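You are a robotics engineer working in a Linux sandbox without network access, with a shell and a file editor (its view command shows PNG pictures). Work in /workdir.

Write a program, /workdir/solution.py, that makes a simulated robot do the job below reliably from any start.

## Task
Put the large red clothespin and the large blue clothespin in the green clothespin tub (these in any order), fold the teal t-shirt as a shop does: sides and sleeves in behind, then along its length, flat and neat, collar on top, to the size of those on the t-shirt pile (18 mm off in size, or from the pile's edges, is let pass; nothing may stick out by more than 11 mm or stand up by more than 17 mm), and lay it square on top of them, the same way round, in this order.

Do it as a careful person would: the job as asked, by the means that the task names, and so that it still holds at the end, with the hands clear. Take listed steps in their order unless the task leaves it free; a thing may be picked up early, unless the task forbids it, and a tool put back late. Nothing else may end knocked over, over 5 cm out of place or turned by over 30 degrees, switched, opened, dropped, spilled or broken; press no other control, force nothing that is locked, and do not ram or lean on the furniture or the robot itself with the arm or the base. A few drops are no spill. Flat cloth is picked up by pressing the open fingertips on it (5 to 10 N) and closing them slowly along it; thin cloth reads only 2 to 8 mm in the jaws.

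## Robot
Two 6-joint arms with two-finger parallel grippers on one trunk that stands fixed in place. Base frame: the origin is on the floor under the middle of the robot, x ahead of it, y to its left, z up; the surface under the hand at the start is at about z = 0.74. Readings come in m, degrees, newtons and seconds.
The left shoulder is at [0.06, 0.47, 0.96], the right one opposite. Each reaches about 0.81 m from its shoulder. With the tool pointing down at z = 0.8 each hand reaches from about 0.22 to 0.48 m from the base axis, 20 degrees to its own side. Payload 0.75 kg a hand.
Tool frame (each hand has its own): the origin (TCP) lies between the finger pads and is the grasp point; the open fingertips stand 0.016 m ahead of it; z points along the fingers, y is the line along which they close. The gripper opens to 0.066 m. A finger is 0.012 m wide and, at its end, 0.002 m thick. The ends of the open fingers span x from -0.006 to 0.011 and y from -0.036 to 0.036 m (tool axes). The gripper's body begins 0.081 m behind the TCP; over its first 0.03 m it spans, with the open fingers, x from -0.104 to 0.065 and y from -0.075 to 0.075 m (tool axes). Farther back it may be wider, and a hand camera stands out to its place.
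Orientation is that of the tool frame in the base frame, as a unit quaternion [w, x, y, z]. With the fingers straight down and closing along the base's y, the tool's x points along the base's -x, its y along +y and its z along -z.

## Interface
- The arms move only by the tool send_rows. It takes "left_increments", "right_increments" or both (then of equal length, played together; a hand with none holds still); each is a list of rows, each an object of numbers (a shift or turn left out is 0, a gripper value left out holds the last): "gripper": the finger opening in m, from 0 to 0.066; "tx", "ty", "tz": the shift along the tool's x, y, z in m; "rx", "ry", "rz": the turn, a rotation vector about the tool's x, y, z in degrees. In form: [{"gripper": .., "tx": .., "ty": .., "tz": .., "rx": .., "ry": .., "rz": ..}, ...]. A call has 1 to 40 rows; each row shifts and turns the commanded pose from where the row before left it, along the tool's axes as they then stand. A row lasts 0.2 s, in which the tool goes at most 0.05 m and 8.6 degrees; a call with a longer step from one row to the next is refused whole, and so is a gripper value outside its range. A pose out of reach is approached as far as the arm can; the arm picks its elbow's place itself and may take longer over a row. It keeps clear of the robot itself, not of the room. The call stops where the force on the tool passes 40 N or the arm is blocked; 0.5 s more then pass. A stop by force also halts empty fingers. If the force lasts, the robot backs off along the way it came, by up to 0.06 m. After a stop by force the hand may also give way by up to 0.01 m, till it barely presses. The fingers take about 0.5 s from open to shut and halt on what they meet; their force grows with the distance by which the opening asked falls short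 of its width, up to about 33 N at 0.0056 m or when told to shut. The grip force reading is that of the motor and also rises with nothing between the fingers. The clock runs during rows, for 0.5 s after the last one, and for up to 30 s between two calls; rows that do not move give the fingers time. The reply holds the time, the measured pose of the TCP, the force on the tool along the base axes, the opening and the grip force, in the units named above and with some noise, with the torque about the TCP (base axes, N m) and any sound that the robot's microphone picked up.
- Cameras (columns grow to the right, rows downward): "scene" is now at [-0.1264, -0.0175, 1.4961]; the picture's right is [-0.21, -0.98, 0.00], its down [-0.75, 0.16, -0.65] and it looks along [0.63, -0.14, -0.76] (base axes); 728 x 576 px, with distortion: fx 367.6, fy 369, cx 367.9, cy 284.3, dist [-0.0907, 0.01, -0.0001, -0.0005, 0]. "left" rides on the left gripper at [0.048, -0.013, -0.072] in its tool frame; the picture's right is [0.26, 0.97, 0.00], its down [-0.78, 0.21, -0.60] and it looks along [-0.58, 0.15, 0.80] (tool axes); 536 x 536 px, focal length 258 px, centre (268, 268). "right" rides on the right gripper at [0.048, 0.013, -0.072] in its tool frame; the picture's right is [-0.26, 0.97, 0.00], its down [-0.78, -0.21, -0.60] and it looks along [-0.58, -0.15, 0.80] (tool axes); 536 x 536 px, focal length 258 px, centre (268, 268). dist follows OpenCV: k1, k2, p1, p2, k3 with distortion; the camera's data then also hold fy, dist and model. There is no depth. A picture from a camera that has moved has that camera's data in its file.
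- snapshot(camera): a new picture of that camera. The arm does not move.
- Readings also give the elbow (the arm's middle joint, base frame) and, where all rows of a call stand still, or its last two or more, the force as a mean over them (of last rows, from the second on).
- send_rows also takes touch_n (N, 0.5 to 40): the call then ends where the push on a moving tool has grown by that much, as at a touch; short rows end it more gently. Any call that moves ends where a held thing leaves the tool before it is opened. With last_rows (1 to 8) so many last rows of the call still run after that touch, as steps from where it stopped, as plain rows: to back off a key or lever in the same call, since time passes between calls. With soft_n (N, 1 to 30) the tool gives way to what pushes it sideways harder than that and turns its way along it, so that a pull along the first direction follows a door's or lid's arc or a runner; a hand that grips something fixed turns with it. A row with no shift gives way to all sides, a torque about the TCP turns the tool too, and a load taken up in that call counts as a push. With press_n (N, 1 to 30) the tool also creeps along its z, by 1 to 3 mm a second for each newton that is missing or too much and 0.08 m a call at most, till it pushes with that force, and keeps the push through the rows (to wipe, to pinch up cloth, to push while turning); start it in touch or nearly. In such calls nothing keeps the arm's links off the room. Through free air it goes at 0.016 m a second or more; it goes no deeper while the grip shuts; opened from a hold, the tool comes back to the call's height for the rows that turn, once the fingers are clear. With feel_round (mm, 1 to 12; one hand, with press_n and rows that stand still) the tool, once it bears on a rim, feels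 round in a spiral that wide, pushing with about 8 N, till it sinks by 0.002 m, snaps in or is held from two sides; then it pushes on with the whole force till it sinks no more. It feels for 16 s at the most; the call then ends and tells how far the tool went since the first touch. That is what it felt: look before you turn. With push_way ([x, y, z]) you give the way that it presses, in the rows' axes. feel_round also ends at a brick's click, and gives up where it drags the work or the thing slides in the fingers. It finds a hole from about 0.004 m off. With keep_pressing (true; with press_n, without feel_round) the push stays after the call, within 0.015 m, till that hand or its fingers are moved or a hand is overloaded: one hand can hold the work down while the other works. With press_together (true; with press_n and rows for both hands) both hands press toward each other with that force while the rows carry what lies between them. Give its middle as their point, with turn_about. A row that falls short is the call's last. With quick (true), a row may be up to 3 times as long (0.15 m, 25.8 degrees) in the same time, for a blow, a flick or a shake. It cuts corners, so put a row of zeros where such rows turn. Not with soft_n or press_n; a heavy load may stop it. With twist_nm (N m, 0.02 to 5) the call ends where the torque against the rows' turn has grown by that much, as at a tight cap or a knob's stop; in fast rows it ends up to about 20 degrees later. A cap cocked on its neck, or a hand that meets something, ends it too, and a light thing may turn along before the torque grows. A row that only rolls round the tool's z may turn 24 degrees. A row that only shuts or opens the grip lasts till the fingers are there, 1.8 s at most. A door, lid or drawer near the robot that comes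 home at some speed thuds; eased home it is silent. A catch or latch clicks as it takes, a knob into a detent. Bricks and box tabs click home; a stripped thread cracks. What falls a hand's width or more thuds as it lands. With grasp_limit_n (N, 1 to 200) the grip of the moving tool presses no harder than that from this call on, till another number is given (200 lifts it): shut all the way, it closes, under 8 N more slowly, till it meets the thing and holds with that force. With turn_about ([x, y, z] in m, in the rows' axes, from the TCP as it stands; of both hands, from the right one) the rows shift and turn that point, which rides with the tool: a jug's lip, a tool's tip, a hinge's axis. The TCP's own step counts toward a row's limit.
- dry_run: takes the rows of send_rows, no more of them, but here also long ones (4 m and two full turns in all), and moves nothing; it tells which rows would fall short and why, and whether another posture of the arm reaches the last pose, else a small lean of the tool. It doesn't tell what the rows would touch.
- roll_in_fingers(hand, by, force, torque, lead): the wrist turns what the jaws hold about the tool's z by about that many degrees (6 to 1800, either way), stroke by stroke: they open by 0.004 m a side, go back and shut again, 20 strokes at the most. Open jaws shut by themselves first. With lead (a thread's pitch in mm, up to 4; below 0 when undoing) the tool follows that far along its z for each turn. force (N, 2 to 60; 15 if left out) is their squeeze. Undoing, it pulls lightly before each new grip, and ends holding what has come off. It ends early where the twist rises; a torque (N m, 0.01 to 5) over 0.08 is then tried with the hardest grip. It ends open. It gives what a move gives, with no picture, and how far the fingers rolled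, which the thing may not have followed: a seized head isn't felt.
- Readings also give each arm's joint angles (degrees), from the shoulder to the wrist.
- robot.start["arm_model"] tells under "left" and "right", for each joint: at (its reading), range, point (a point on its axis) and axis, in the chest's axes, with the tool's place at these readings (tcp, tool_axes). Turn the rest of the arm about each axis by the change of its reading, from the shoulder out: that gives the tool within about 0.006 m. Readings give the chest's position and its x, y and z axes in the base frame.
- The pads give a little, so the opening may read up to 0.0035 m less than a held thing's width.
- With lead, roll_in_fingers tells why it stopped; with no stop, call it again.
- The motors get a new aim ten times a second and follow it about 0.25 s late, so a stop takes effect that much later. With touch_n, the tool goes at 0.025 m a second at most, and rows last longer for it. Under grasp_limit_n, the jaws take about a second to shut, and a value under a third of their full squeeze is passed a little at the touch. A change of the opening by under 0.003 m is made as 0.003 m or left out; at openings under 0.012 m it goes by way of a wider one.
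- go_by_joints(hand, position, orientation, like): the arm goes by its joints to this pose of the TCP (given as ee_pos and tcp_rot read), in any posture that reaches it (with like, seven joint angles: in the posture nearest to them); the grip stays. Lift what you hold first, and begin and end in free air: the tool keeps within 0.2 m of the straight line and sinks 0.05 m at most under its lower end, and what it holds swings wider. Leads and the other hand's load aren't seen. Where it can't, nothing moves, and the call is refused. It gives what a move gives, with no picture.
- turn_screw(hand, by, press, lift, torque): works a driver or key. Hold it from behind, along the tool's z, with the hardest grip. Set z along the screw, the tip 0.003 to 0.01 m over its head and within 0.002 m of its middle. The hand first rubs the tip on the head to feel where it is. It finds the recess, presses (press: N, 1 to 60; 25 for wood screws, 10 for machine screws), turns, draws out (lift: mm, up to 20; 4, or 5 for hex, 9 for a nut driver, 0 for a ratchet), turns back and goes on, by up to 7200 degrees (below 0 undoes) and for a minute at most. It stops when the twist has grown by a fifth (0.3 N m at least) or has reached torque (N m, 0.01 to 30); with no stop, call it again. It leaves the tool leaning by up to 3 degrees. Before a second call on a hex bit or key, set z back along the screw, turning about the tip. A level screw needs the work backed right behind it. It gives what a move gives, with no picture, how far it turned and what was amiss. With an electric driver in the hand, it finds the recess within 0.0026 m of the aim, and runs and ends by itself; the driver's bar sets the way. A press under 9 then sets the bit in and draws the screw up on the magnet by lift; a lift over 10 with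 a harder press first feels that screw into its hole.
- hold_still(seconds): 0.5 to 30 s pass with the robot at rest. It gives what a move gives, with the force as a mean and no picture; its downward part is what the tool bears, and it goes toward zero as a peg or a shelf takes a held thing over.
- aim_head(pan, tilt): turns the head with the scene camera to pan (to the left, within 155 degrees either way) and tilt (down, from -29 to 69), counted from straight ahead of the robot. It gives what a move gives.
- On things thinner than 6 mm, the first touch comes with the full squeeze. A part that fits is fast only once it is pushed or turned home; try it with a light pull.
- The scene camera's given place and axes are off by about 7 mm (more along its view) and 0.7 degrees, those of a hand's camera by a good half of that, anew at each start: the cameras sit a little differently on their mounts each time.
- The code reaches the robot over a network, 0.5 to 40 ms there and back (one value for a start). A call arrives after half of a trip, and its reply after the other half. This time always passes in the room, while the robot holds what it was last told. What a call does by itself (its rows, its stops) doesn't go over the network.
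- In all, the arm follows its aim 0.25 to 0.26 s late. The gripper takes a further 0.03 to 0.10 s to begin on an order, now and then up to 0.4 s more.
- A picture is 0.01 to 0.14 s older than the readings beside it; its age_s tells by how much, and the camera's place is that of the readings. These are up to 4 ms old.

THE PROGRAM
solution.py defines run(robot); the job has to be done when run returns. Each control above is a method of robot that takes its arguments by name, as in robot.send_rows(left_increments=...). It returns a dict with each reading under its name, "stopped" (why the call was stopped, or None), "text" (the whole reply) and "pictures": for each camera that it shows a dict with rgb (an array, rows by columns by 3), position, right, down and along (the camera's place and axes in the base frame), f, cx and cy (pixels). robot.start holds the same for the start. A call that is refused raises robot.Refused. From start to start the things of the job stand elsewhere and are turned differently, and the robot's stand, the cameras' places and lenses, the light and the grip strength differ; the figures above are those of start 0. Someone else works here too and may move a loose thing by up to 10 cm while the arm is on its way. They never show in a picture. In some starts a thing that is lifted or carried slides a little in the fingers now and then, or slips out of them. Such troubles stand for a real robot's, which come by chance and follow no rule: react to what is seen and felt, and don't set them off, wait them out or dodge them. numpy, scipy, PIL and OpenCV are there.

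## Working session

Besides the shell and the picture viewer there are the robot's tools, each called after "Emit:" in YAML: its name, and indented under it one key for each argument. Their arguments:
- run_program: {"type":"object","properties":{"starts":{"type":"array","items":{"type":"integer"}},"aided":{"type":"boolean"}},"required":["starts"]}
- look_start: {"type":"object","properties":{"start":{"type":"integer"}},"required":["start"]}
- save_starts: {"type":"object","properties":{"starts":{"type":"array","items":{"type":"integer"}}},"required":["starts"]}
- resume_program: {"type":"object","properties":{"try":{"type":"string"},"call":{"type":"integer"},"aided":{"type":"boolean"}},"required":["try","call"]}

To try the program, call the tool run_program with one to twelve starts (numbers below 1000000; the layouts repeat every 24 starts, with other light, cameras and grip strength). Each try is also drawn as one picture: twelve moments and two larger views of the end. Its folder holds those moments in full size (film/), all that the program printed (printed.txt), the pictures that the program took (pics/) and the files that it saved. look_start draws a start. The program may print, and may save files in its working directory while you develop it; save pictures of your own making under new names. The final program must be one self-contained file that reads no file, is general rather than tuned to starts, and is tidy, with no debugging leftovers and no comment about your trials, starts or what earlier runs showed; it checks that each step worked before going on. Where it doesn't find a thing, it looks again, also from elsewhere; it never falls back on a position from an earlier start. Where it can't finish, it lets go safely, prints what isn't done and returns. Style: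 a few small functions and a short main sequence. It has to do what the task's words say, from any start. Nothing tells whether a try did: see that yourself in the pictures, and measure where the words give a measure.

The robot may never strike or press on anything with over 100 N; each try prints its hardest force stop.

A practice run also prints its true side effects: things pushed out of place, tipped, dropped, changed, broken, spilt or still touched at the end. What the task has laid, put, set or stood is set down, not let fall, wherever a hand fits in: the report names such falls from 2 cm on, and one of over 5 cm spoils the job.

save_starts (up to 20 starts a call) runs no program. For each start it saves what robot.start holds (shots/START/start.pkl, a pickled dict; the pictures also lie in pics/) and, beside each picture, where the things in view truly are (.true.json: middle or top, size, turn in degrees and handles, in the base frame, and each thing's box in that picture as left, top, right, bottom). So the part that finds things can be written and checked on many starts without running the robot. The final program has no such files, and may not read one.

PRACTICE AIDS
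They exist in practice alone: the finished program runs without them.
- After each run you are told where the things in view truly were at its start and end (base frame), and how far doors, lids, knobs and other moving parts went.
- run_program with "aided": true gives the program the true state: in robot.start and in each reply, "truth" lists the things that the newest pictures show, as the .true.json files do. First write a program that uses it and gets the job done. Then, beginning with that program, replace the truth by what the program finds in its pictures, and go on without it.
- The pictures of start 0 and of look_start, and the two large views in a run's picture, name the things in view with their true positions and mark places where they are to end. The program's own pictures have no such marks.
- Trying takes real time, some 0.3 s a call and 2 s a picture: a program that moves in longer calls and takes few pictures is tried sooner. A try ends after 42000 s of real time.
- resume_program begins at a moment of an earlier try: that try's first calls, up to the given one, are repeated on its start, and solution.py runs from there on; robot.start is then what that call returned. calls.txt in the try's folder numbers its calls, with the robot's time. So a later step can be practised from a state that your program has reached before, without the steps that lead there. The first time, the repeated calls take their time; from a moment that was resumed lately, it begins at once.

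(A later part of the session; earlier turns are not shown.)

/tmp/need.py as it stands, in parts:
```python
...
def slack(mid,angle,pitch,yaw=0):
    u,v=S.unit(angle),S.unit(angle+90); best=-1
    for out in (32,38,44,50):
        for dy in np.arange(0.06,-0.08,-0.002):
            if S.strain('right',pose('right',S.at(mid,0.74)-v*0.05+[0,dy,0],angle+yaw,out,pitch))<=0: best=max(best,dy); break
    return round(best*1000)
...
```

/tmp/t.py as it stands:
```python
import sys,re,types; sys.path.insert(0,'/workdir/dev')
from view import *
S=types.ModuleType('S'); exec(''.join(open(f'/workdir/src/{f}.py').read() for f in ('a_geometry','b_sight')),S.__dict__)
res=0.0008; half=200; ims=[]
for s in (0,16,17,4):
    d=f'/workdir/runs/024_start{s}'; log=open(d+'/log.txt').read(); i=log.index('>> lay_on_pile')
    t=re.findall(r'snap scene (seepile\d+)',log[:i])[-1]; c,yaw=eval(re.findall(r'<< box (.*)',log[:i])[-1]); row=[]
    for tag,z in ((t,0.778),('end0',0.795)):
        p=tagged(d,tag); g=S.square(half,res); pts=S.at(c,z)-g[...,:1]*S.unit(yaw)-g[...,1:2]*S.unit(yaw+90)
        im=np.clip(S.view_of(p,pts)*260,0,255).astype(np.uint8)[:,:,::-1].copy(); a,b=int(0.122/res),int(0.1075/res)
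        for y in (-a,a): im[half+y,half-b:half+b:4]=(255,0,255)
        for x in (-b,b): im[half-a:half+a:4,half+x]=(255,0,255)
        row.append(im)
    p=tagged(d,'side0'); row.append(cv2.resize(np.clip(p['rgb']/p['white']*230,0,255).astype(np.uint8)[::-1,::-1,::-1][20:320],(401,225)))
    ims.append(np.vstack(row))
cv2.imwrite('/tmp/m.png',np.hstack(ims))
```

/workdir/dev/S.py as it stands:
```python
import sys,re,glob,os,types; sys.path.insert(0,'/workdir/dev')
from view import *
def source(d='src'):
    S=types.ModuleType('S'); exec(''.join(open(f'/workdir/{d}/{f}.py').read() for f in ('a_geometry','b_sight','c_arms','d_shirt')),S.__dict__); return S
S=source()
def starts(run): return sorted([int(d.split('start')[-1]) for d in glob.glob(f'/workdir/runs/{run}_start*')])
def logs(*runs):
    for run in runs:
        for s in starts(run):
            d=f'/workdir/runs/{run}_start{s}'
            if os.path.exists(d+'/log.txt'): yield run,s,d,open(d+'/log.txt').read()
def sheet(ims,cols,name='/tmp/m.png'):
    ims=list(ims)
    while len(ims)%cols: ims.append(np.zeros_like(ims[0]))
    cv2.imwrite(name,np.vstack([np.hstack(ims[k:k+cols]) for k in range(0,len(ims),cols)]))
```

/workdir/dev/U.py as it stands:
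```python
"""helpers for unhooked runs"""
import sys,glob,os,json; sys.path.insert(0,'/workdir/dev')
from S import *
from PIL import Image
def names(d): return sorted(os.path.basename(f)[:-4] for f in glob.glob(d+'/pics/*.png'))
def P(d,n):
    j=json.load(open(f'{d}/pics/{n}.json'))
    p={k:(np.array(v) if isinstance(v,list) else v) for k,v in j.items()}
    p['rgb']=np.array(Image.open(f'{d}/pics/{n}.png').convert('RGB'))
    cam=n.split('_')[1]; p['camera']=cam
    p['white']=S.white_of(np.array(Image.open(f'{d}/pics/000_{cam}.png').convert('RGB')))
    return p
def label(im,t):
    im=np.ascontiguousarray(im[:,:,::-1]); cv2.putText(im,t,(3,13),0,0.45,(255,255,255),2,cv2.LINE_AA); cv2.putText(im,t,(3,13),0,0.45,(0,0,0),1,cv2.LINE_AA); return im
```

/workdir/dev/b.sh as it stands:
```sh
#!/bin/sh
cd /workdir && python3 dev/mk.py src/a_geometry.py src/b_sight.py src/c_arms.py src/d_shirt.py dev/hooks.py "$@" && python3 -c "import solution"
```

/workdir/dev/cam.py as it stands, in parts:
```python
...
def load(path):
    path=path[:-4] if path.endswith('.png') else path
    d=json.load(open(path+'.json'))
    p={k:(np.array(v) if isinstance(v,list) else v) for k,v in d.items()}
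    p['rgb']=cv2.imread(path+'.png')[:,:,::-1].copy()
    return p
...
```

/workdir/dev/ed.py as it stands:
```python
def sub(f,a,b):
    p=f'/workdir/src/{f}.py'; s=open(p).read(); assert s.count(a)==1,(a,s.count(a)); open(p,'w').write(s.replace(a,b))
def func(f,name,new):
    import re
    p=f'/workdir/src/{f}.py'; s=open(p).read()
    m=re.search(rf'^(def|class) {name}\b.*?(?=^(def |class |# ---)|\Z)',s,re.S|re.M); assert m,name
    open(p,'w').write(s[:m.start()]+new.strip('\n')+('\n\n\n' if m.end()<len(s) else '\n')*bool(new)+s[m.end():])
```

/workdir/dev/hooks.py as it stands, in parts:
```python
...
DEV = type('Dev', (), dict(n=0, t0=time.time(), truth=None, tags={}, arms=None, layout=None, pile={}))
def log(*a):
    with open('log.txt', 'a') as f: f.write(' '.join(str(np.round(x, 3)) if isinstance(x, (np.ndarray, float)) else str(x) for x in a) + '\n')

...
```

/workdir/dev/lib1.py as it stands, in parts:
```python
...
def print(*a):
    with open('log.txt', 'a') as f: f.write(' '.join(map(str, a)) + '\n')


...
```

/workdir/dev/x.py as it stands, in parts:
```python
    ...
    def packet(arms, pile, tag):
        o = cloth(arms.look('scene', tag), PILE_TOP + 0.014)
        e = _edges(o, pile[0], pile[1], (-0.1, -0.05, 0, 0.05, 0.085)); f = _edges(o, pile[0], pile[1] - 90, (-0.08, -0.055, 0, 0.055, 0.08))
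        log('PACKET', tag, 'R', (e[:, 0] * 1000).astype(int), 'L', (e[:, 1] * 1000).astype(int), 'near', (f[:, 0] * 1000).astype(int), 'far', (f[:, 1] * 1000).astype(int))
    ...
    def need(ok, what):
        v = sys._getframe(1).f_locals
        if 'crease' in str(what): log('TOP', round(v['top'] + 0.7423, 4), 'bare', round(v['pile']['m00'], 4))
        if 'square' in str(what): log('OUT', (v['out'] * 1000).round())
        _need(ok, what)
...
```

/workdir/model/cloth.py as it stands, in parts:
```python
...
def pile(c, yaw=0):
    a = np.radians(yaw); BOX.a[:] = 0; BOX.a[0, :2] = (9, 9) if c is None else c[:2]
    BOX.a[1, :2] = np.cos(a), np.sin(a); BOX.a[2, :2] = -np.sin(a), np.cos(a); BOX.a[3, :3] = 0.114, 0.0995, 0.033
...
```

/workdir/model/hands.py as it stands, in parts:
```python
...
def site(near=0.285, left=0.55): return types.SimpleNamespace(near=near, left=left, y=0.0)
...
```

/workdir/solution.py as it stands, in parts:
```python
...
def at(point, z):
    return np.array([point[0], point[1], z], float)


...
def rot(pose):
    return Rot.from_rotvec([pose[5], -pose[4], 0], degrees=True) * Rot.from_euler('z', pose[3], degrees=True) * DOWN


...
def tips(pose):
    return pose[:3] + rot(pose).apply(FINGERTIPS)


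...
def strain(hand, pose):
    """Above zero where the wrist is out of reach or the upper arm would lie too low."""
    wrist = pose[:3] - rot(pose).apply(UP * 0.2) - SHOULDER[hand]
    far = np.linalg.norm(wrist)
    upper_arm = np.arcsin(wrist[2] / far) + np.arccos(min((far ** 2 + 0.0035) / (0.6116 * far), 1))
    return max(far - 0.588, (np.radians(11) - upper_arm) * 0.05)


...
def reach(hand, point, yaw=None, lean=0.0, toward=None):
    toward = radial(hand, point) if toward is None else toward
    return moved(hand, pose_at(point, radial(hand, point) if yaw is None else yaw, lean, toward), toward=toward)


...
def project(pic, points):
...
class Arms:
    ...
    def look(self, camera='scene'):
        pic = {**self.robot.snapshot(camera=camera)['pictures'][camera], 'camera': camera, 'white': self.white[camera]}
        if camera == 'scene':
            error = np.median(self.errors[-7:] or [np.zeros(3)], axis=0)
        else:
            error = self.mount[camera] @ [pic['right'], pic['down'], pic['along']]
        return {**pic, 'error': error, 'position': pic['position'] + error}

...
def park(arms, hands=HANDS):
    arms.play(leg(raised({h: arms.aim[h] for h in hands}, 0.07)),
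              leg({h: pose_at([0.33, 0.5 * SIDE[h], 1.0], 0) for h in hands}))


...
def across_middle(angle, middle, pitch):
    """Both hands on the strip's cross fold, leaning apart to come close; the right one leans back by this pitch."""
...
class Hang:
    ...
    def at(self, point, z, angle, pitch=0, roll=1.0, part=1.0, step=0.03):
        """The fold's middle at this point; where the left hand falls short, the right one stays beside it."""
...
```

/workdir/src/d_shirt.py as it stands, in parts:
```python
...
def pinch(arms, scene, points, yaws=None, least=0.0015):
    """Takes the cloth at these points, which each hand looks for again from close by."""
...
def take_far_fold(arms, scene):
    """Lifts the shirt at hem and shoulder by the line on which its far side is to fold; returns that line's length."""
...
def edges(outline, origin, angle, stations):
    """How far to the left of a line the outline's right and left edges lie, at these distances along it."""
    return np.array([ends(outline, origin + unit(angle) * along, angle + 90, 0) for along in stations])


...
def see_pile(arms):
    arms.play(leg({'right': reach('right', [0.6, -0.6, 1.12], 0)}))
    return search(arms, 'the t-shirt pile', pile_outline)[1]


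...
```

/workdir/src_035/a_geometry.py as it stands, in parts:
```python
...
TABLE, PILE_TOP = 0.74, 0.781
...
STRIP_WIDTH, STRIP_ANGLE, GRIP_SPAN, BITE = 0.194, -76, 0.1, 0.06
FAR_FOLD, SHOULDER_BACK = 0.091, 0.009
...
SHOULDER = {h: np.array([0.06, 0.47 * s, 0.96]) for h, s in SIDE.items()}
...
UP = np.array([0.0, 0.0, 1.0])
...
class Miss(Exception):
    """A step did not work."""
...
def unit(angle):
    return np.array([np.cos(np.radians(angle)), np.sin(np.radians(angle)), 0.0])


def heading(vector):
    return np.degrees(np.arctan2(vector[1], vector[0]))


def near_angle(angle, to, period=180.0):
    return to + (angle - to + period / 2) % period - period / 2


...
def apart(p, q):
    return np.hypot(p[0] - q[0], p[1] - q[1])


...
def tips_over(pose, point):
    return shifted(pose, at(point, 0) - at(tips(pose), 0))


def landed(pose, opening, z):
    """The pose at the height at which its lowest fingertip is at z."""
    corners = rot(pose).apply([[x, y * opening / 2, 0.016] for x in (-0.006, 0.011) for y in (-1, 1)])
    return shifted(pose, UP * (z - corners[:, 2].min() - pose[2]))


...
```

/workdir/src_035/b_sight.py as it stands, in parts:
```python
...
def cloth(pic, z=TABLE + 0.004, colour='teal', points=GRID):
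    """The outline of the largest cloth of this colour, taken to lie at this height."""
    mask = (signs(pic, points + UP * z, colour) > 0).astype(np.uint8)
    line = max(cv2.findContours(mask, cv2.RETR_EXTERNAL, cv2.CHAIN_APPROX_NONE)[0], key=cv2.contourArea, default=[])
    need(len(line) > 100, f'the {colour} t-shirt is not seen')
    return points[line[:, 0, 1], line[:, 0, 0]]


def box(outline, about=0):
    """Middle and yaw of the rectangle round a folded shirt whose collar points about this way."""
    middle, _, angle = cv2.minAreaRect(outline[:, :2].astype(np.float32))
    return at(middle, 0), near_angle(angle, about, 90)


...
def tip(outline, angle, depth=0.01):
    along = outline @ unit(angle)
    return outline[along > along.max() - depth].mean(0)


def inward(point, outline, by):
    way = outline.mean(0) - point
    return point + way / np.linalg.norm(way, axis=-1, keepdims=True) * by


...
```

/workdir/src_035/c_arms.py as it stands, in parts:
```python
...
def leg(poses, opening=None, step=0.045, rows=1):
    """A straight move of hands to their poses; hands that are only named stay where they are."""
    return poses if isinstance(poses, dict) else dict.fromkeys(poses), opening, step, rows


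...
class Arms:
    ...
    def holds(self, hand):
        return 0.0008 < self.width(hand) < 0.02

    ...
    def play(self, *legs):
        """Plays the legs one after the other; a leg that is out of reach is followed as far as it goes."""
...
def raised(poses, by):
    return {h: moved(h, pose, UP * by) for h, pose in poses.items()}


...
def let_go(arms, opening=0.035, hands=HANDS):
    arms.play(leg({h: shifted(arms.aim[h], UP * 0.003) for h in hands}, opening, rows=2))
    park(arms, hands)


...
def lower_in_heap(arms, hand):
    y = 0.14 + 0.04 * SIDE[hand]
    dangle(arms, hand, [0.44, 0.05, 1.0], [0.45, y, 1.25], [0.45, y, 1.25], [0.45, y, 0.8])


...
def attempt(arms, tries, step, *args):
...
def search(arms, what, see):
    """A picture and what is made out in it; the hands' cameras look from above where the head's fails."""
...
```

```bash
cd /workdir/dev; cat x.py; cat ed.py; grep -h -A12 ">> pull_off" ../runs/03[34]*/log.txt | grep -v PILE | cut -c1-170 | head -70; cat > /tmp/a.py <<'E'
from U import *
R=[]
for run,s,d,L in logs('031','032','033','034'):
    ls=L.split('\n')
    for i,l in enumerate(ls):
        m=re.match(r'#\d+ t=\S+ r=\S+ r \[(.*?)\] \[(.*?)\] err=\[(.*?)\]',l)
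        if m and i+1<len(ls) and 'snap' in ls[i+1] and 'scene' not in ls[i+1]:
            p,e=np.array(m[1].split(),float),np.array(m[3].split(),float)
            if p[2]<0.82: R.append((S.apart(p,S.SHOULDER['right']),e[2]))
R=np.array(R)
for lo in np.arange(0.25,0.7,0.05):
    b=(R[:,0]>=lo)&(R[:,0]<lo+0.05)
    if b.any(): print(round(lo,2),b.sum(),np.round(np.percentile(R[b,1],(5,50,95)),1))
E
PYTHONPATH=.:$PYTHONPATH python3 /tmp/a.py; grep -h "!!" ../runs/03[0-4]*/log.txt | cut -c1-60 | sort | uniq -c | sort -rn | head
```

```text
def experiment():
    global edges, check_edges, check_side, drape, next_move, done, to_go, need, put_pile_back, horizon_tilt, lay_out
    _edges, _drape, _next, _done, _check, _side, _to_go, _need, _back, _hor, _lay = edges, drape, next_move, done, check_edges, check_side, to_go, need, put_pile_back, horizon_tilt, lay_out
    DEV.round = DEV.moves = 0; DEV.drape = -1
    def edges(*a):
        e = _edges(*a); log('   edges', sys._getframe(1).f_code.co_name, (e * 1000).astype(int).tolist()); return e
    def packet(arms, pile, tag):
        o = cloth(arms.look('scene', tag), PILE_TOP + 0.014)
        e = _edges(o, pile[0], pile[1], (-0.1, -0.05, 0, 0.05, 0.085)); f = _edges(o, pile[0], pile[1] - 90, (-0.08, -0.055, 0, 0.055, 0.08))
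        log('PACKET', tag, 'R', (e[:, 0] * 1000).astype(int), 'L', (e[:, 1] * 1000).astype(int), 'near', (f[:, 0] * 1000).astype(int), 'far', (f[:, 1] * 1000).astype(int))
    def to_go(arms, hand, *pile):
        r = _to_go(arms, hand, *pile); log('TOGO', hand, round(r * 1000)); return r
    def horizon_tilt(pic):
        r = _hor(pic); log('HORIZON', r); return r
    def need(ok, what):
        v = sys._getframe(1).f_locals
        if 'crease' in str(what): log('TOP', round(v['top'] + 0.7423, 4), 'bare', round(v['pile']['m00'], 4))
        if 'square' in str(what): log('OUT', (v['out'] * 1000).round())
        _need(ok, what)
    def drape(arms, hang, pile):
        DEV.drape += 1
        _drape(arms, hang, pile); log('DRAPE', DEV.drape, brief(hang), brief(pile))
    def check_side(arms, *pile):
        DEV.round += 1
        try: _side(arms, *pile)
        finally: packet(arms, pile, f'end{DEV.round}')
    def lay_out(*a):
        DEV.moves = 0; return _lay(*a)
    def next_move(*a):
        DEV.moves += 1; _need(DEV.moves < 12, 'move cap'); return _next(*a)
    def done(arms, what, tries, step, *args):
        r = _done(arms, what, 2 if step.__name__ == 'fold_onto_pile' else tries, step, *args)
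        if 'tub back' in what:
            arms.play(leg({'right': reach('right', [0.6, -0.6, 1.12], 0)})); arms.look('scene', 'final')
        return r
def sub(f,a,b):
    p=f'/workdir/src/{f}.py'; s=open(p).read(); assert s.count(a)==1,(a,s.count(a)); open(p,'w').write(s.replace(a,b))
def func(f,name,new):
    import re
    p=f'/workdir/src/{f}.py'; s=open(p).read()
    m=re.search(rf'^(def|class) {name}\b.*?(?=^(def |class |# ---)|\Z)',s,re.S|re.M); assert m,name
    open(p,'w').write(s[:m.start()]+new.strip('\n')+('\n\n\n' if m.end()<len(s) else '\n')*bool(new)+s[m.end():])
>> pull_off ['S']
#126 snap scene pulloff0 own=[[0.505, -0.114, 0.796], [0.526, -0.239, 0.791], [0.484, -0.207, 0.788], [0.435, -0.241, 0.794]] neck=[0.48, -0.182, 0.787] open=0.29 top=0.8
>> pinch ['pic', {'left': [0.378, -0.147, 0.05]}]
#127 t=262.1 r=2103 l [ 0.376 -0.142  0.838] [-63  15 -28] err=[ 1 -1  2] F=[-6.2, 13.1, 1.7] w=0.0409
#128 snap left pulloffL0 
<< offset [-0.003, 0.007, -0.0]
#129 t=264.1 r=2160 l [ 0.372 -0.142  0.81 ] [-63  15 -30] err=[ 1 -8 14] F=[-2.8, 2.0, 6.7] w=0.0061
<< pinch {'left': [0.374, -0.139, 0.0]}
#130 t=265.0 r=2183 l [ 0.368 -0.132  0.866] [-63  14 -27] err=[ -3   2 -20] F=[1.0, -0.1, -4.0] w=0.0046
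#131 t=270.5 r=2313 l [0.451 0.174 0.809] [-63  16 -12] err=[ 1 -7  9] F=[0.7, 0.4, 2.7] w=0.0044
#132 t=271.5 r=2345 l [0.451 0.176 0.807] [-63  16 -12] err=[ 1 -4  4] F=[0.2, 0.0, 1.4] w=0.0352
#132 t=271.5 r=2345 r [ 0.328 -0.498  0.999] [0 0 1] err=[-2  2 -4] F=[-3.3, 0.6, -1.3] w=0.0348
--
>> pull_off ['S']
#137 snap scene pulloff0 own=[[0.514, -0.174, 0.788], [0.52, -0.229, 0.802], [0.47, -0.232, 0.793], [0.448, -0.236, 0.804]] neck=[0.507, -0.241, 0.802] open=0.28 top=0.81
>> pinch ['pic', {'left': [0.379, -0.156, 0.05]}]
#138 t=287.3 r=2704 l [ 0.38  -0.148  0.836] [-63  16 -32] err=[5 1 0] F=[-2.3, 4.0, 2.1] w=0.0418
#139 snap left pulloffL0 
<< offset [-0.001, 0.003, -0.0]
#140 t=289.9 r=2791 l [ 0.378 -0.149  0.808] [-63  17 -33] err=[ 6 -2 10] F=[-5.2, 9.1, 6.8] w=0.0061
<< pinch {'left': [0.375, -0.154, 0.0]}
#141 t=291.3 r=2839 l [ 0.373 -0.141  0.864] [-63  16 -30] err=[  1   6 -23] F=[-1.1, 2.2, -3.7] w=0.0026
#142 t=296.8 r=2988 l [0.454 0.178 0.806] [-62  17 -13] err=[ 4 -2  6] F=[1.8, -2.4, 3.7] w=0.0026
#143 t=297.7 r=3019 l [0.453 0.179 0.804] [-63  16 -12] err=[ 3 -1  1] F=[-0.4, 0.3, 0.7] w=0.0345
#143 t=297.7 r=3019 r [ 0.328 -0.498  1.   ] [0 0 1] err=[-2  2 -2] F=[-2.2, -0.6, -3.6] w=0.0351
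--
>> pull_off ['S']
#137 snap scene pulloff0 own=[[0.549, -0.092, 0.792], [0.606, -0.26, 0.79], [0.507, -0.185, 0.786], [0.511, -0.216, 0.794]] neck=[0.553, -0.168, 0.787] open=0.29 top=0.81
>> pinch ['pic', {'left': [0.442, -0.136, 0.05]}]
#138 t=301.9 r=2526 l [ 0.438 -0.121  0.843] [-57  20 -31] err=[ 2 -1  7] F=[0.3, -0.6, 2.5] w=0.0413
#139 snap left pulloffL0 
<< offset [-0.003, 0.006, -0.0]
#140 t=304.4 r=2597 l [ 0.435 -0.117  0.802] [-58  21 -32] err=[ 4 -3 10] F=[-3.1, 4.2, 6.2] w=0.0035
<< pinch {'left': [0.436, -0.121, 0.0]}
#141 t=305.8 r=2646 l [ 0.431 -0.109  0.861] [-58  19 -29] err=[  0   5 -21] F=[1.5, -2.9, -5.1] w=0.0019
#142 t=311.1 r=2807 l [0.451 0.177 0.81 ] [-58  16 -13] err=[ 1 -3  9] F=[0.0, -0.1, 3.5] w=0.0019
#143 t=312.0 r=2835 l [0.451 0.178 0.808] [-58  16 -12] err=[ 1 -3  5] F=[-1.7, 1.6, 1.9] w=0.035
#143 t=312.0 r=2835 r [ 0.327 -0.499  1.   ] [0 0 2] err=[-3  1 -3] F=[-3.4, 0.5, -2.1] w=0.0353
--
>> pull_off ['S']
#133 snap scene pulloff0 own=[[0.501, -0.13, 0.786], [0.514, -0.202, 0.798], [0.411, -0.194, 0.787], [0.435, -0.261, 0.796]] neck=[0.491, -0.196, 0.8] open=0.27 top=0.81 
>> pinch ['pic', {'left': [0.365, -0.153, 0.05]}]
#134 t=286.6 r=4143 l [ 0.359 -0.143  0.834] [-64  14 -28] err=[-3  4 -3] F=[-7.5, 15.3, 0.3] w=0.041
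#135 snap left pulloffL0 
<< offset [-0.004, 0.009, -0.0]
#136 t=288.7 r=4175 l [ 0.358 -0.144  0.806] [-64  14 -29] err=[-2 -4  6] F=[-7.4, 13.5, 5.0] w=0.0035
<< pinch {'left': [0.363, -0.146, 0.0]}
#137 t=289.6 r=4195 l [ 0.357 -0.14   0.866] [-64  13 -27] err=[ -3   0 -23] F=[0.4, -0.5, -5.3] w=0.0032
#138 t=295.1 r=4296 l [0.453 0.178 0.808] [-64  16 -12] err=[ 3 -2  8] F=[-1.4, 0.2, 2.4] w=0.0032
#139 t=296.6 r=4340 l [0.453 0.178 0.807] [-64  16 -13] err=[ 3 -2  4] F=[-0.3, -0.9, 1.9] w=0.035
#139 t=296.6 r=4340 r [ 0.328 -0.498  1.002] [0 0 1] err=[-2  2 -1] F=[-2.8, 0.9, -1.6] w=0.0349
0.35 3 [-5.9  4.   5.8]
0.4 1 [5. 5. 5.]
0.45 3 [5.  5.  5.9]
0.5 41 [1. 4. 6.]
0.55 57 [0.  3.  5.2]
0.6 64 [-1.  1.  6.]
0.65 112 [-2.4  1.   6.4]
      4    !! left hand out of reach, approached as far as the arm c
      2    !! right hand out of reach, approached as far as the arm 
```

```bash
cd /workdir/dev; cp x.py x034.py; cat > /tmp/e.py <<'E'
from ed import sub, func
func('d_shirt','pull_off','''
def pull_off(arms, site):
    """Takes a badly laid t-shirt off the pile again, by a part that lies on the table if there is one."""
    scene, outline = search(arms, 'the t-shirt', cloth)
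    hand, point = 'left', inward(tip(outline, 90), outline, 0.012)
    if apart(point, site.pile[0]) < 0.21:
        outline = cloth(scene, PILE_TOP + 0.014)
        hand, point = 'right', outline.mean(0) + unit(site.pile[1] + 90) * 0.04 + UP * (PILE_TOP + 0.015 - TABLE)
    pinch(arms, scene, {hand: point})
    arms.play(leg(raised({hand: arms.aim[hand]}, 0.16)))
    lower_in_heap(arms, hand)
    need(arms.holds(hand), 'the t-shirt slipped out')
    let_go(arms)
    site.pile, site.covered = box(see_pile(arms), site.pile[1]), False
''')
func('d_shirt','move_pile','''
def move_pile(arms, site, goal, slack=0):
    """The pile goes square to the side that is pushed, so a long way is made of two arcs; its last yaw may give way by slack."""
    lean, lag = (22, 0.011) if site.covered else (15, 0.003)
    for _ in range(7):
        middle, yaw = site.pile
        way, across = goal[0] - middle, unit(yaw + 90)
        if abs(way @ across) < 0.02:
            return
        square_on = near_angle(heading(way) - 90, 0)
        stage = goal[0], np.clip(2 * square_on - yaw, goal[1] - slack, goal[1] + slack)
        if np.linalg.norm(way) > 0.19:
            turned = np.clip(2 * square_on - (yaw + goal[1]) / 2, -33, 46)
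            stage = middle + unit((yaw + turned) / 2 + 90) * way[1] * 0.55, turned
        with suppress(Miss):
            attempt(arms, 1, push_pile, site.pile, stage, lean, lag)
        site.pile = box(see_pile(arms), (yaw + 2 * stage[1]) / 3)
        short = (stage[0] - site.pile[0]) @ across * np.sign(way @ across)
        lag = min(lag + np.clip(short - 0.012, 0, 0.015), 0.035)
    raise Miss('the t-shirt pile does not move')
''')
sub('d_shirt',"move_pile(arms, site, site.pile_home)","move_pile(arms, site, site.pile_home, 10)")
sub('d_shirt',"""        pose = landed(tips_over(pose, point), opening, TABLE + 0.002)
""","""        pose = landed(tips_over(pose, point), opening, TABLE + np.interp(apart(point, SHOULDER['right']), (0.32, 0.42), (0.005, 0.002)))
""")
sub('d_shirt',"v * (x + FAR_FOLD - 0.19 - back)","v * (x - 0.099 - back)")
sub('d_shirt',"take_far_fold(arms, scene), 0.005","take_far_fold(arms, scene), STRIP_WIDTH - 0.189")
sub('d_shirt',"-0.01, 0.01), 0.017)","-0.01, 0.01), FAR_FOLD - 0.074)")
E
PYTHONPATH=.:$PYTHONPATH python3 /tmp/e.py; grep -h "edges fold_sides" ../runs/034*/log.txt | head -40; grep -c "edges fold_sides" ../runs/03[34]*/log.txt | cut -d: -f2 | tr '\n' ' '
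```

```text
   edges fold_sides [[-83, 111], [-83, 110]]
   edges fold_sides [[-77, 116], [-76, 115]]
   edges fold_sides [[-88, 106], [-85, 109]]
   edges fold_sides [[-89, 109], [-87, 111]]
   edges fold_sides [[-84, 108], [-83, 108]]
   edges fold_sides [[-84, 112], [-81, 112]]
   edges fold_sides [[-79, 110], [-77, 110]]
   edges fold_sides [[-80, 111], [-76, 110]]
   edges fold_sides [[-74, 115], [-72, 114]]
   edges fold_sides [[-77, 115], [-76, 114]]
   edges fold_sides [[-82, 107], [-80, 109]]
   edges fold_sides [[-87, 110], [-85, 111]]
   edges fold_sides [[-79, 111], [-80, 109]]
   edges fold_sides [[-81, 110], [-80, 110]]
   edges fold_sides [[-86, 103], [-84, 105]]
   edges fold_sides [[-91, 67], [-78, 83]]
   edges fold_sides [[-97, 67], [-82, 86]]
   edges fold_sides [[-97, 73], [-84, 88]]
   edges fold_sides [[-95, 71], [-81, 88]]
   edges fold_sides [[-87, 108], [-88, 110]]
0 2 1 5 1 1 2 1 1 1 2 3 2 1 2 1 4 1 1 1 1 1 4 1 
```

```bash
cd /workdir/dev; cat > /tmp/a.py <<'E'
from U import *
for run,s,d,L in logs('026','027','028','029','030','031','032','033','034'):
    for blk in L.split('>> fold_sides')[1:]:
        E=[np.array(eval(m)) for m in re.findall(r'edges fold_sides (.*)',blk)]
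        if len(E)>1: print(run,s,s%24,[(int(np.diff(e).mean()),int(e[:,0].mean()),int(e[:,1].mean())) for e in E])
d='/workdir/runs/035_start204'
for n in ('096','100','104','108'):
    print(np.round(S.edges(S.cloth(P(d,n+'_scene'),0.748),np.array([0.41,0.132,0]),-76,(-0.04,0.04))*1000).tolist())
E
PYTHONPATH=.:$PYTHONPATH python3 /tmp/a.py
```

```text
026 1 1 [(204, -91, 113), (196, -96, 100)]
026 3 3 [(199, -81, 118), (187, -73, 114), (195, -67, 127), (183, -75, 108), (193, -64, 129), (187, -72, 115), (193, -64, 129), (183, -75, 107), (194, -63, 130)]
026 4 4 [(206, -84, 122), (200, -95, 105), (200, -104, 96), (185, -72, 113), (196, -65, 131), (198, -87, 110)]
026 5 5 [(209, -84, 124), (197, -97, 100), (198, -81, 116)]
026 5 5 [(208, -93, 115), (190, -95, 95), (194, -90, 104)]
026 6 6 [(200, -82, 117), (193, -78, 115), (195, -81, 114), (191, -77, 114), (181, -74, 107), (191, -61, 130)]
026 7 7 [(205, -83, 122), (190, -84, 106), (195, -78, 117)]
026 10 10 [(193, -78, 115), (199, -80, 118), (194, -82, 112), (186, -84, 101), (191, -72, 119), (190, -86, 103), (192, -77, 114)]
026 15 15 [(193, -78, 115), (190, -77, 113), (197, -74, 123), (197, -83, 113)]
026 16 16 [(196, -77, 119), (183, -75, 108), (193, -66, 127), (193, -91, 102)]
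026 16 16 [(203, -76, 126), (196, -83, 113)]
026 17 17 [(185, -83, 102), (196, -79, 117), (189, -81, 107), (191, -74, 117), (185, -93, 92), (198, -88, 109)]
026 23 23 [(183, -67, 116), (194, -61, 132)]
027 9 9 [(202, -89, 112), (189, -86, 103), (192, -77, 114)]
027 11 11 [(202, -76, 126), (200, -88, 112)]
027 14 14 [(201, -82, 119), (193, -83, 109)]
027 18 18 [(190, -73, 117), (191, -64, 126), (192, -57, 135)]
027 20 20 [(185, -70, 115), (222, -87, 135), (174, -72, 102), (199, -64, 135)]
027 22 22 [(206, -86, 120), (191, -85, 106), (193, -78, 115)]
028 1 1 [(215, -100, 114), (204, -121, 83), (192, -120, 72)]
028 4 4 [(206, -89, 116), (193, -93, 100)]
028 5 5 [(202, -86, 116), (193, -88, 105)]
028 5 5 [(183, -66, 117), (206, -69, 137), (225, -105, 119), (202, -110, 92)]
028 6 6 [(156, -65, 91), (168, -48, 120), (179, -27, 152), (195, -15, 180)]
028 17 17 [(201, -89, 112), (194, -90, 104)]
028 17 17 [(203, -81, 122), (201, -92, 108), (191, -92, 99)]
028 23 23 [(191, -71, 120), (195, -69, 126)]
028 23 23 [(204, -81, 122), (204, -97, 107), (192, -98, 94)]
029 6 6 [(186, -75, 111), (195, -64, 130)]
029 31 7 [(202, -80, 122), (191, -80, 111)]
029 35 11 [(203, -89, 114), (193, -94, 99)]
029 45 21 [(223, -112, 111), (179, -98, 80), (220, -112, 107), (172, -95, 77)]
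030 4 4 [(190, -76, 113), (189, -69, 119), (195, -67, 128)]
030 20 20 [(204, -86, 118), (193, -86, 107)]
030 35 11 [(204, -90, 114), (193, -90, 102)]
030 45 21 [(189, -84, 105), (194, -79, 114)]
031 48 0 [(189, -76, 113), (192, -72, 120)]
031 60 12 [(189, -76, 113), (190, -69, 121), (192, -66, 126)]
031 61 13 [(186, -73, 112), (190, -64, 125), (195, -64, 131)]
031 68 20 [(187, -72, 115), (189, -63, 125), (199, -62, 136)]
031 69 21 [(179, -77, 102), (182, -69, 113), (188, -61, 127), (194, -49, 145)]
032 91 19 [(183, -79, 104), (188, -67, 121), (192, -63, 129)]
032 93 21 [(184, -71, 113), (188, -58, 130), (187, -52, 135), (187, -50, 136)]
032 107 11 [(207, -90, 117), (196, -92, 103)]
032 117 21 [(189, -76, 113), (190, -71, 119), (191, -61, 129)]
033 126 6 [(181, -97, 84), (178, -95, 83), (175, -86, 88), (186, -96, 89)]
033 134 14 [(198, -86, 112), (197, -86, 111)]
033 142 22 [(188, -75, 112), (186, -73, 113), (190, -76, 114)]
034 147 3 [(198, -88, 110), (191, -83, 108)]
034 153 9 [(188, -78, 110), (188, -78, 110), (187, -73, 114), (191, -76, 114)]
034 165 21 [(159, -84, 75), (166, -89, 76), (171, -90, 80), (167, -88, 79)]
[[-77.0, 112.0], [-75.0, 114.0]]
[[-74.0, 114.0], [-72.0, 115.0]]
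[[-75.0, 115.0], [-72.0, 115.0]]
[[-75.0, 117.0], [-74.0, 116.0]]
```

```bash
cd /workdir/dev; PYTHONPATH=.:$PYTHONPATH python3 -c "
from ed import *
sub('d_shirt','FAR_FOLD - 0.074)','FAR_FOLD - 0.07)')"
python3 - <<'E'
s=open('/workdir/dev/x.py').read()
s=s.replace("horizon_tilt, lay_out\n    _edges","horizon_tilt, lay_out\n    _edges")
s=s.replace("""        try: _side(arms, *pile)
        finally: packet(arms, pile, f'end{DEV.round}')
""","""        try: _side(arms, *pile)
        except Miss as m: log('REJECT', m)
        packet(arms, pile, f'end{DEV.round}')
        arms.play(leg({'right': reach('right', at(pile[0] + unit(pile[1]) * 0.04, 1.14), pile[1] + 14.5, -9, pile[1])}, 0.066))
        arms.look('right', f'top{DEV.round}'); park(arms, ['right'])
    def check_edges(arms, *pile):
        try: _check(arms, *pile)
        except Miss as m: log('REJECT', m)
        _need(DEV.lays > 1, 'forced redo')
""")
s=s.replace("""        DEV.moves = 0; return _lay(*a)
""","""        global FAR_FOLD, STRIP_WIDTH, GRIP_SPAN
        first = DEV.layout in (4, 7, 12, 14, 16, 21)
        FAR_FOLD, STRIP_WIDTH, GRIP_SPAN = (0.098, 0.204, 0.108) if first == (DEV.lays == 0) else (0.102, 0.212, 0.116)
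        log('VARIANT', STRIP_WIDTH)
        DEV.moves = 0; DEV.lays += 1; return _lay(*a)
""").replace("DEV.round = DEV.moves = 0","DEV.round = DEV.moves = DEV.lays = 0").replace("DEV.moves < 12","DEV.moves < 10")
open('/workdir/dev/x.py','w').write(s)
E
sh b.sh dev/x.py; cd /tmp && python3 /workdir/dev/t.py 0 2>&1 | tail -3; cd /workdir; python3 - <<'E'
import solution as S, numpy as np, pickle
p=S.reach('right',S.at(np.array([0.41,-0.22,0])+S.unit(17)*0.04,1.14),31.5,-9,17); print(p,S.strain('right',p))
print(p[:3]+S.rot(p).apply([0.048,0.013,-0.072]),S.rot(p).apply([-0.58,-0.15,0.8]))
st=pickle.load(open('shots/0/start.pkl','rb')); print([j['range'] for j in st['arm_model']['right']['joints']] if 'joints' in st['arm_model']['right'] else st['arm_model']['right'])
for w in (0.1,0.108,0.116):
    S.GRIP_SPAN=w; ps=S.across_middle(-76,np.array([0.425,0.13,0]),2.5); print({h:np.round(S.tips(q),3) for h,q in ps.items()}, np.round(ps['left'][3:]),np.round(ps['right'][3:]))
E
```

```text
WRIST left [0.38  0.38  0.771] [0. 5. 8.] t 301.7
WRIST left [0.38  0.38  0.773] [0. 5. 8.] t 301.9
0 573.4
[ 0.44825219 -0.20830513  1.14       31.5         5.73782854  1.75423023] -0.0010533052329192438
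[ 0.39359629 -0.2244215   1.20640779] [ 0.6497365   0.19864256 -0.73299633]
{'at': [59.9, 9.97, 0.0, 73.07, 0.0, 98.09, 59.63], 'range': [[-175.0, 175.0], [-104.0, 70.0], [0.0, 0.0], [2.0, 178.0], [-175.0, 175.0], [-105.0, 126.0], [-175.0, 175.0]], 'point': [[0.06, -0.47, -0.048], [0.06, -0.47, 0.0], [0.06, -0.47, 0.0], [0.1155, -0.3743, 0.2852], [0.215, -0.2026, 0.3094], [0.2648, -0.1167, 0.3215], [0.2638, -0.1185, 0.2168]], 'axis': [[0.0, 0.0, 1.0], [-0.8652, 0.5015, 0.0], [0.0, 0.0, 0.0], [-0.8652, 0.5015, 0.0], [0.4978, 0.8588, 0.1211], [-0.8652, 0.5015, 0.0], [-0.0099, -0.0171, -0.9998]], 'slides': [False, False, False, False, False, False, False], 'tcp': [0.2629, -0.1201, 0.1218], 'tool_axes': [[-1.0, -0.0038, 0.0092], [-0.004, 0.9998, -0.017], [-0.0091, -0.0171, -0.9998]]}
{'left': array([0.474, 0.142, 0.74 ]), 'right': array([0.376, 0.118, 0.74 ])} [-166.  -22.   -6.] [20. 42. 12.]
{'left': array([0.477, 0.143, 0.74 ]), 'right': array([0.373, 0.117, 0.74 ])} [-166.  -22.   -6.] [20. 39. 11.]
{'left': array([0.481, 0.144, 0.74 ]), 'right': array([0.369, 0.116, 0.74 ])} [-166.  -19.   -5.] [20. 37. 10.]
```

```bash
cd /workdir; python3 - <<'E'
import solution as S, numpy as np
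for m,yaw in (([0.41,-0.22,0],17),([0.39,-0.20,0],25),([0.43,-0.25,0],10)):
  m=np.array(m)
  p=S.reach('right',S.at(m+S.unit(yaw+90)*0.0,1.13),yaw+105); print(np.round(p,3),S.strain('right',p))
  R=S.rot(p); pic=dict(position=p[:3]+R.apply([0.048,0.013,-0.072]),right=R.apply([-0.26,0.97,0]),down=R.apply([-0.78,-0.21,-0.6]),along=R.apply([-0.58,-0.15,0.8]),f=258,cx=268,cy=268)
  print(np.round((pic['position']-m)@np.c_[S.unit(yaw),S.unit(yaw+90),S.UP],3),np.round(S.project(pic,[S.at(m,0.8)+S.unit(yaw)*a+S.unit(yaw+90)*b for a in (-0.13,0.13) for b in (-0.12,0.12)])).tolist(), np.round(S.project(pic,p[:3]+R.apply([[0.006,0.034,0.016],[0.006,-0.034,0.016]]))).tolist())
  p=S.reach('right',S.at(m-S.unit(yaw+90)*0.035,1.16),yaw+105); print(np.round(p,3),S.strain('right',p))
  R=S.rot(p); pic=dict(position=p[:3]+R.apply([0.048,0.013,-0.072]),right=R.apply([-0.26,0.97,0]),down=R.apply([-0.78,-0.21,-0.6]),along=R.apply([-0.58,-0.15,0.8]),f=258,cx=268,cy=268)
  print(np.round((pic['position']-m)@np.c_[S.unit(yaw),S.unit(yaw+90),S.UP],3),np.round(S.project(pic,[S.at(m,0.8)+S.unit(yaw)*a+S.unit(yaw+90)*b for a in (-0.13,0.13) for b in (-0.12,0.12)])).tolist())
E
```

```text
[  0.41  -0.22   1.13 122.     0.     0.  ] -0.02063768189982873
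[-0.    -0.05   1.202] [[388.0, -6.0], [347.0, 205.0], [147.0, -8.0], [188.0, 205.0]] [[356.0, 199.0], [180.0, 242.0]]
[  0.42   -0.253   1.16  122.      0.      0.   ] -0.007782132698109789
[-0.    -0.085  1.232] [[371.0, 40.0], [340.0, 216.0], [164.0, 39.0], [196.0, 216.0]]
[  0.39  -0.2    1.13 130.     0.     0.  ] -0.02346479294910231
[-0.    -0.05   1.202] [[388.0, -6.0], [347.0, 205.0], [147.0, -8.0], [188.0, 205.0]] [[356.0, 199.0], [180.0, 242.0]]
[  0.405  -0.232   1.16  130.      0.      0.   ] -0.008639779868157116
[-0.    -0.085  1.232] [[371.0, 40.0], [340.0, 216.0], [164.0, 39.0], [196.0, 216.0]]
[  0.43  -0.25   1.13 115.     0.     0.  ] -0.02037336214726504
[-0.    -0.05   1.202] [[388.0, -6.0], [347.0, 205.0], [147.0, -8.0], [188.0, 205.0]] [[356.0, 199.0], [180.0, 242.0]]
[  0.436  -0.284   1.16  115.      0.      0.   ] -0.0084687683953647
[-0.    -0.085  1.232] [[371.0, 40.0], [340.0, 216.0], [164.0, 39.0], [196.0, 216.0]]
```

```bash
cd /workdir; python3 - <<'E'
s=open('/workdir/dev/x.py').read()
s=s.replace("at(pile[0] + unit(pile[1]) * 0.04, 1.14), pile[1] + 14.5, -9, pile[1])}, 0.066)","at(pile[0] - unit(pile[1] + 90) * 0.033, 1.165), pile[1] + 105)}, 0.022)")
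open('/workdir/dev/x.py','w').write(s)
E
sh dev/b.sh dev/x.py; cp -r src src_036
```

```text
(no output)
```

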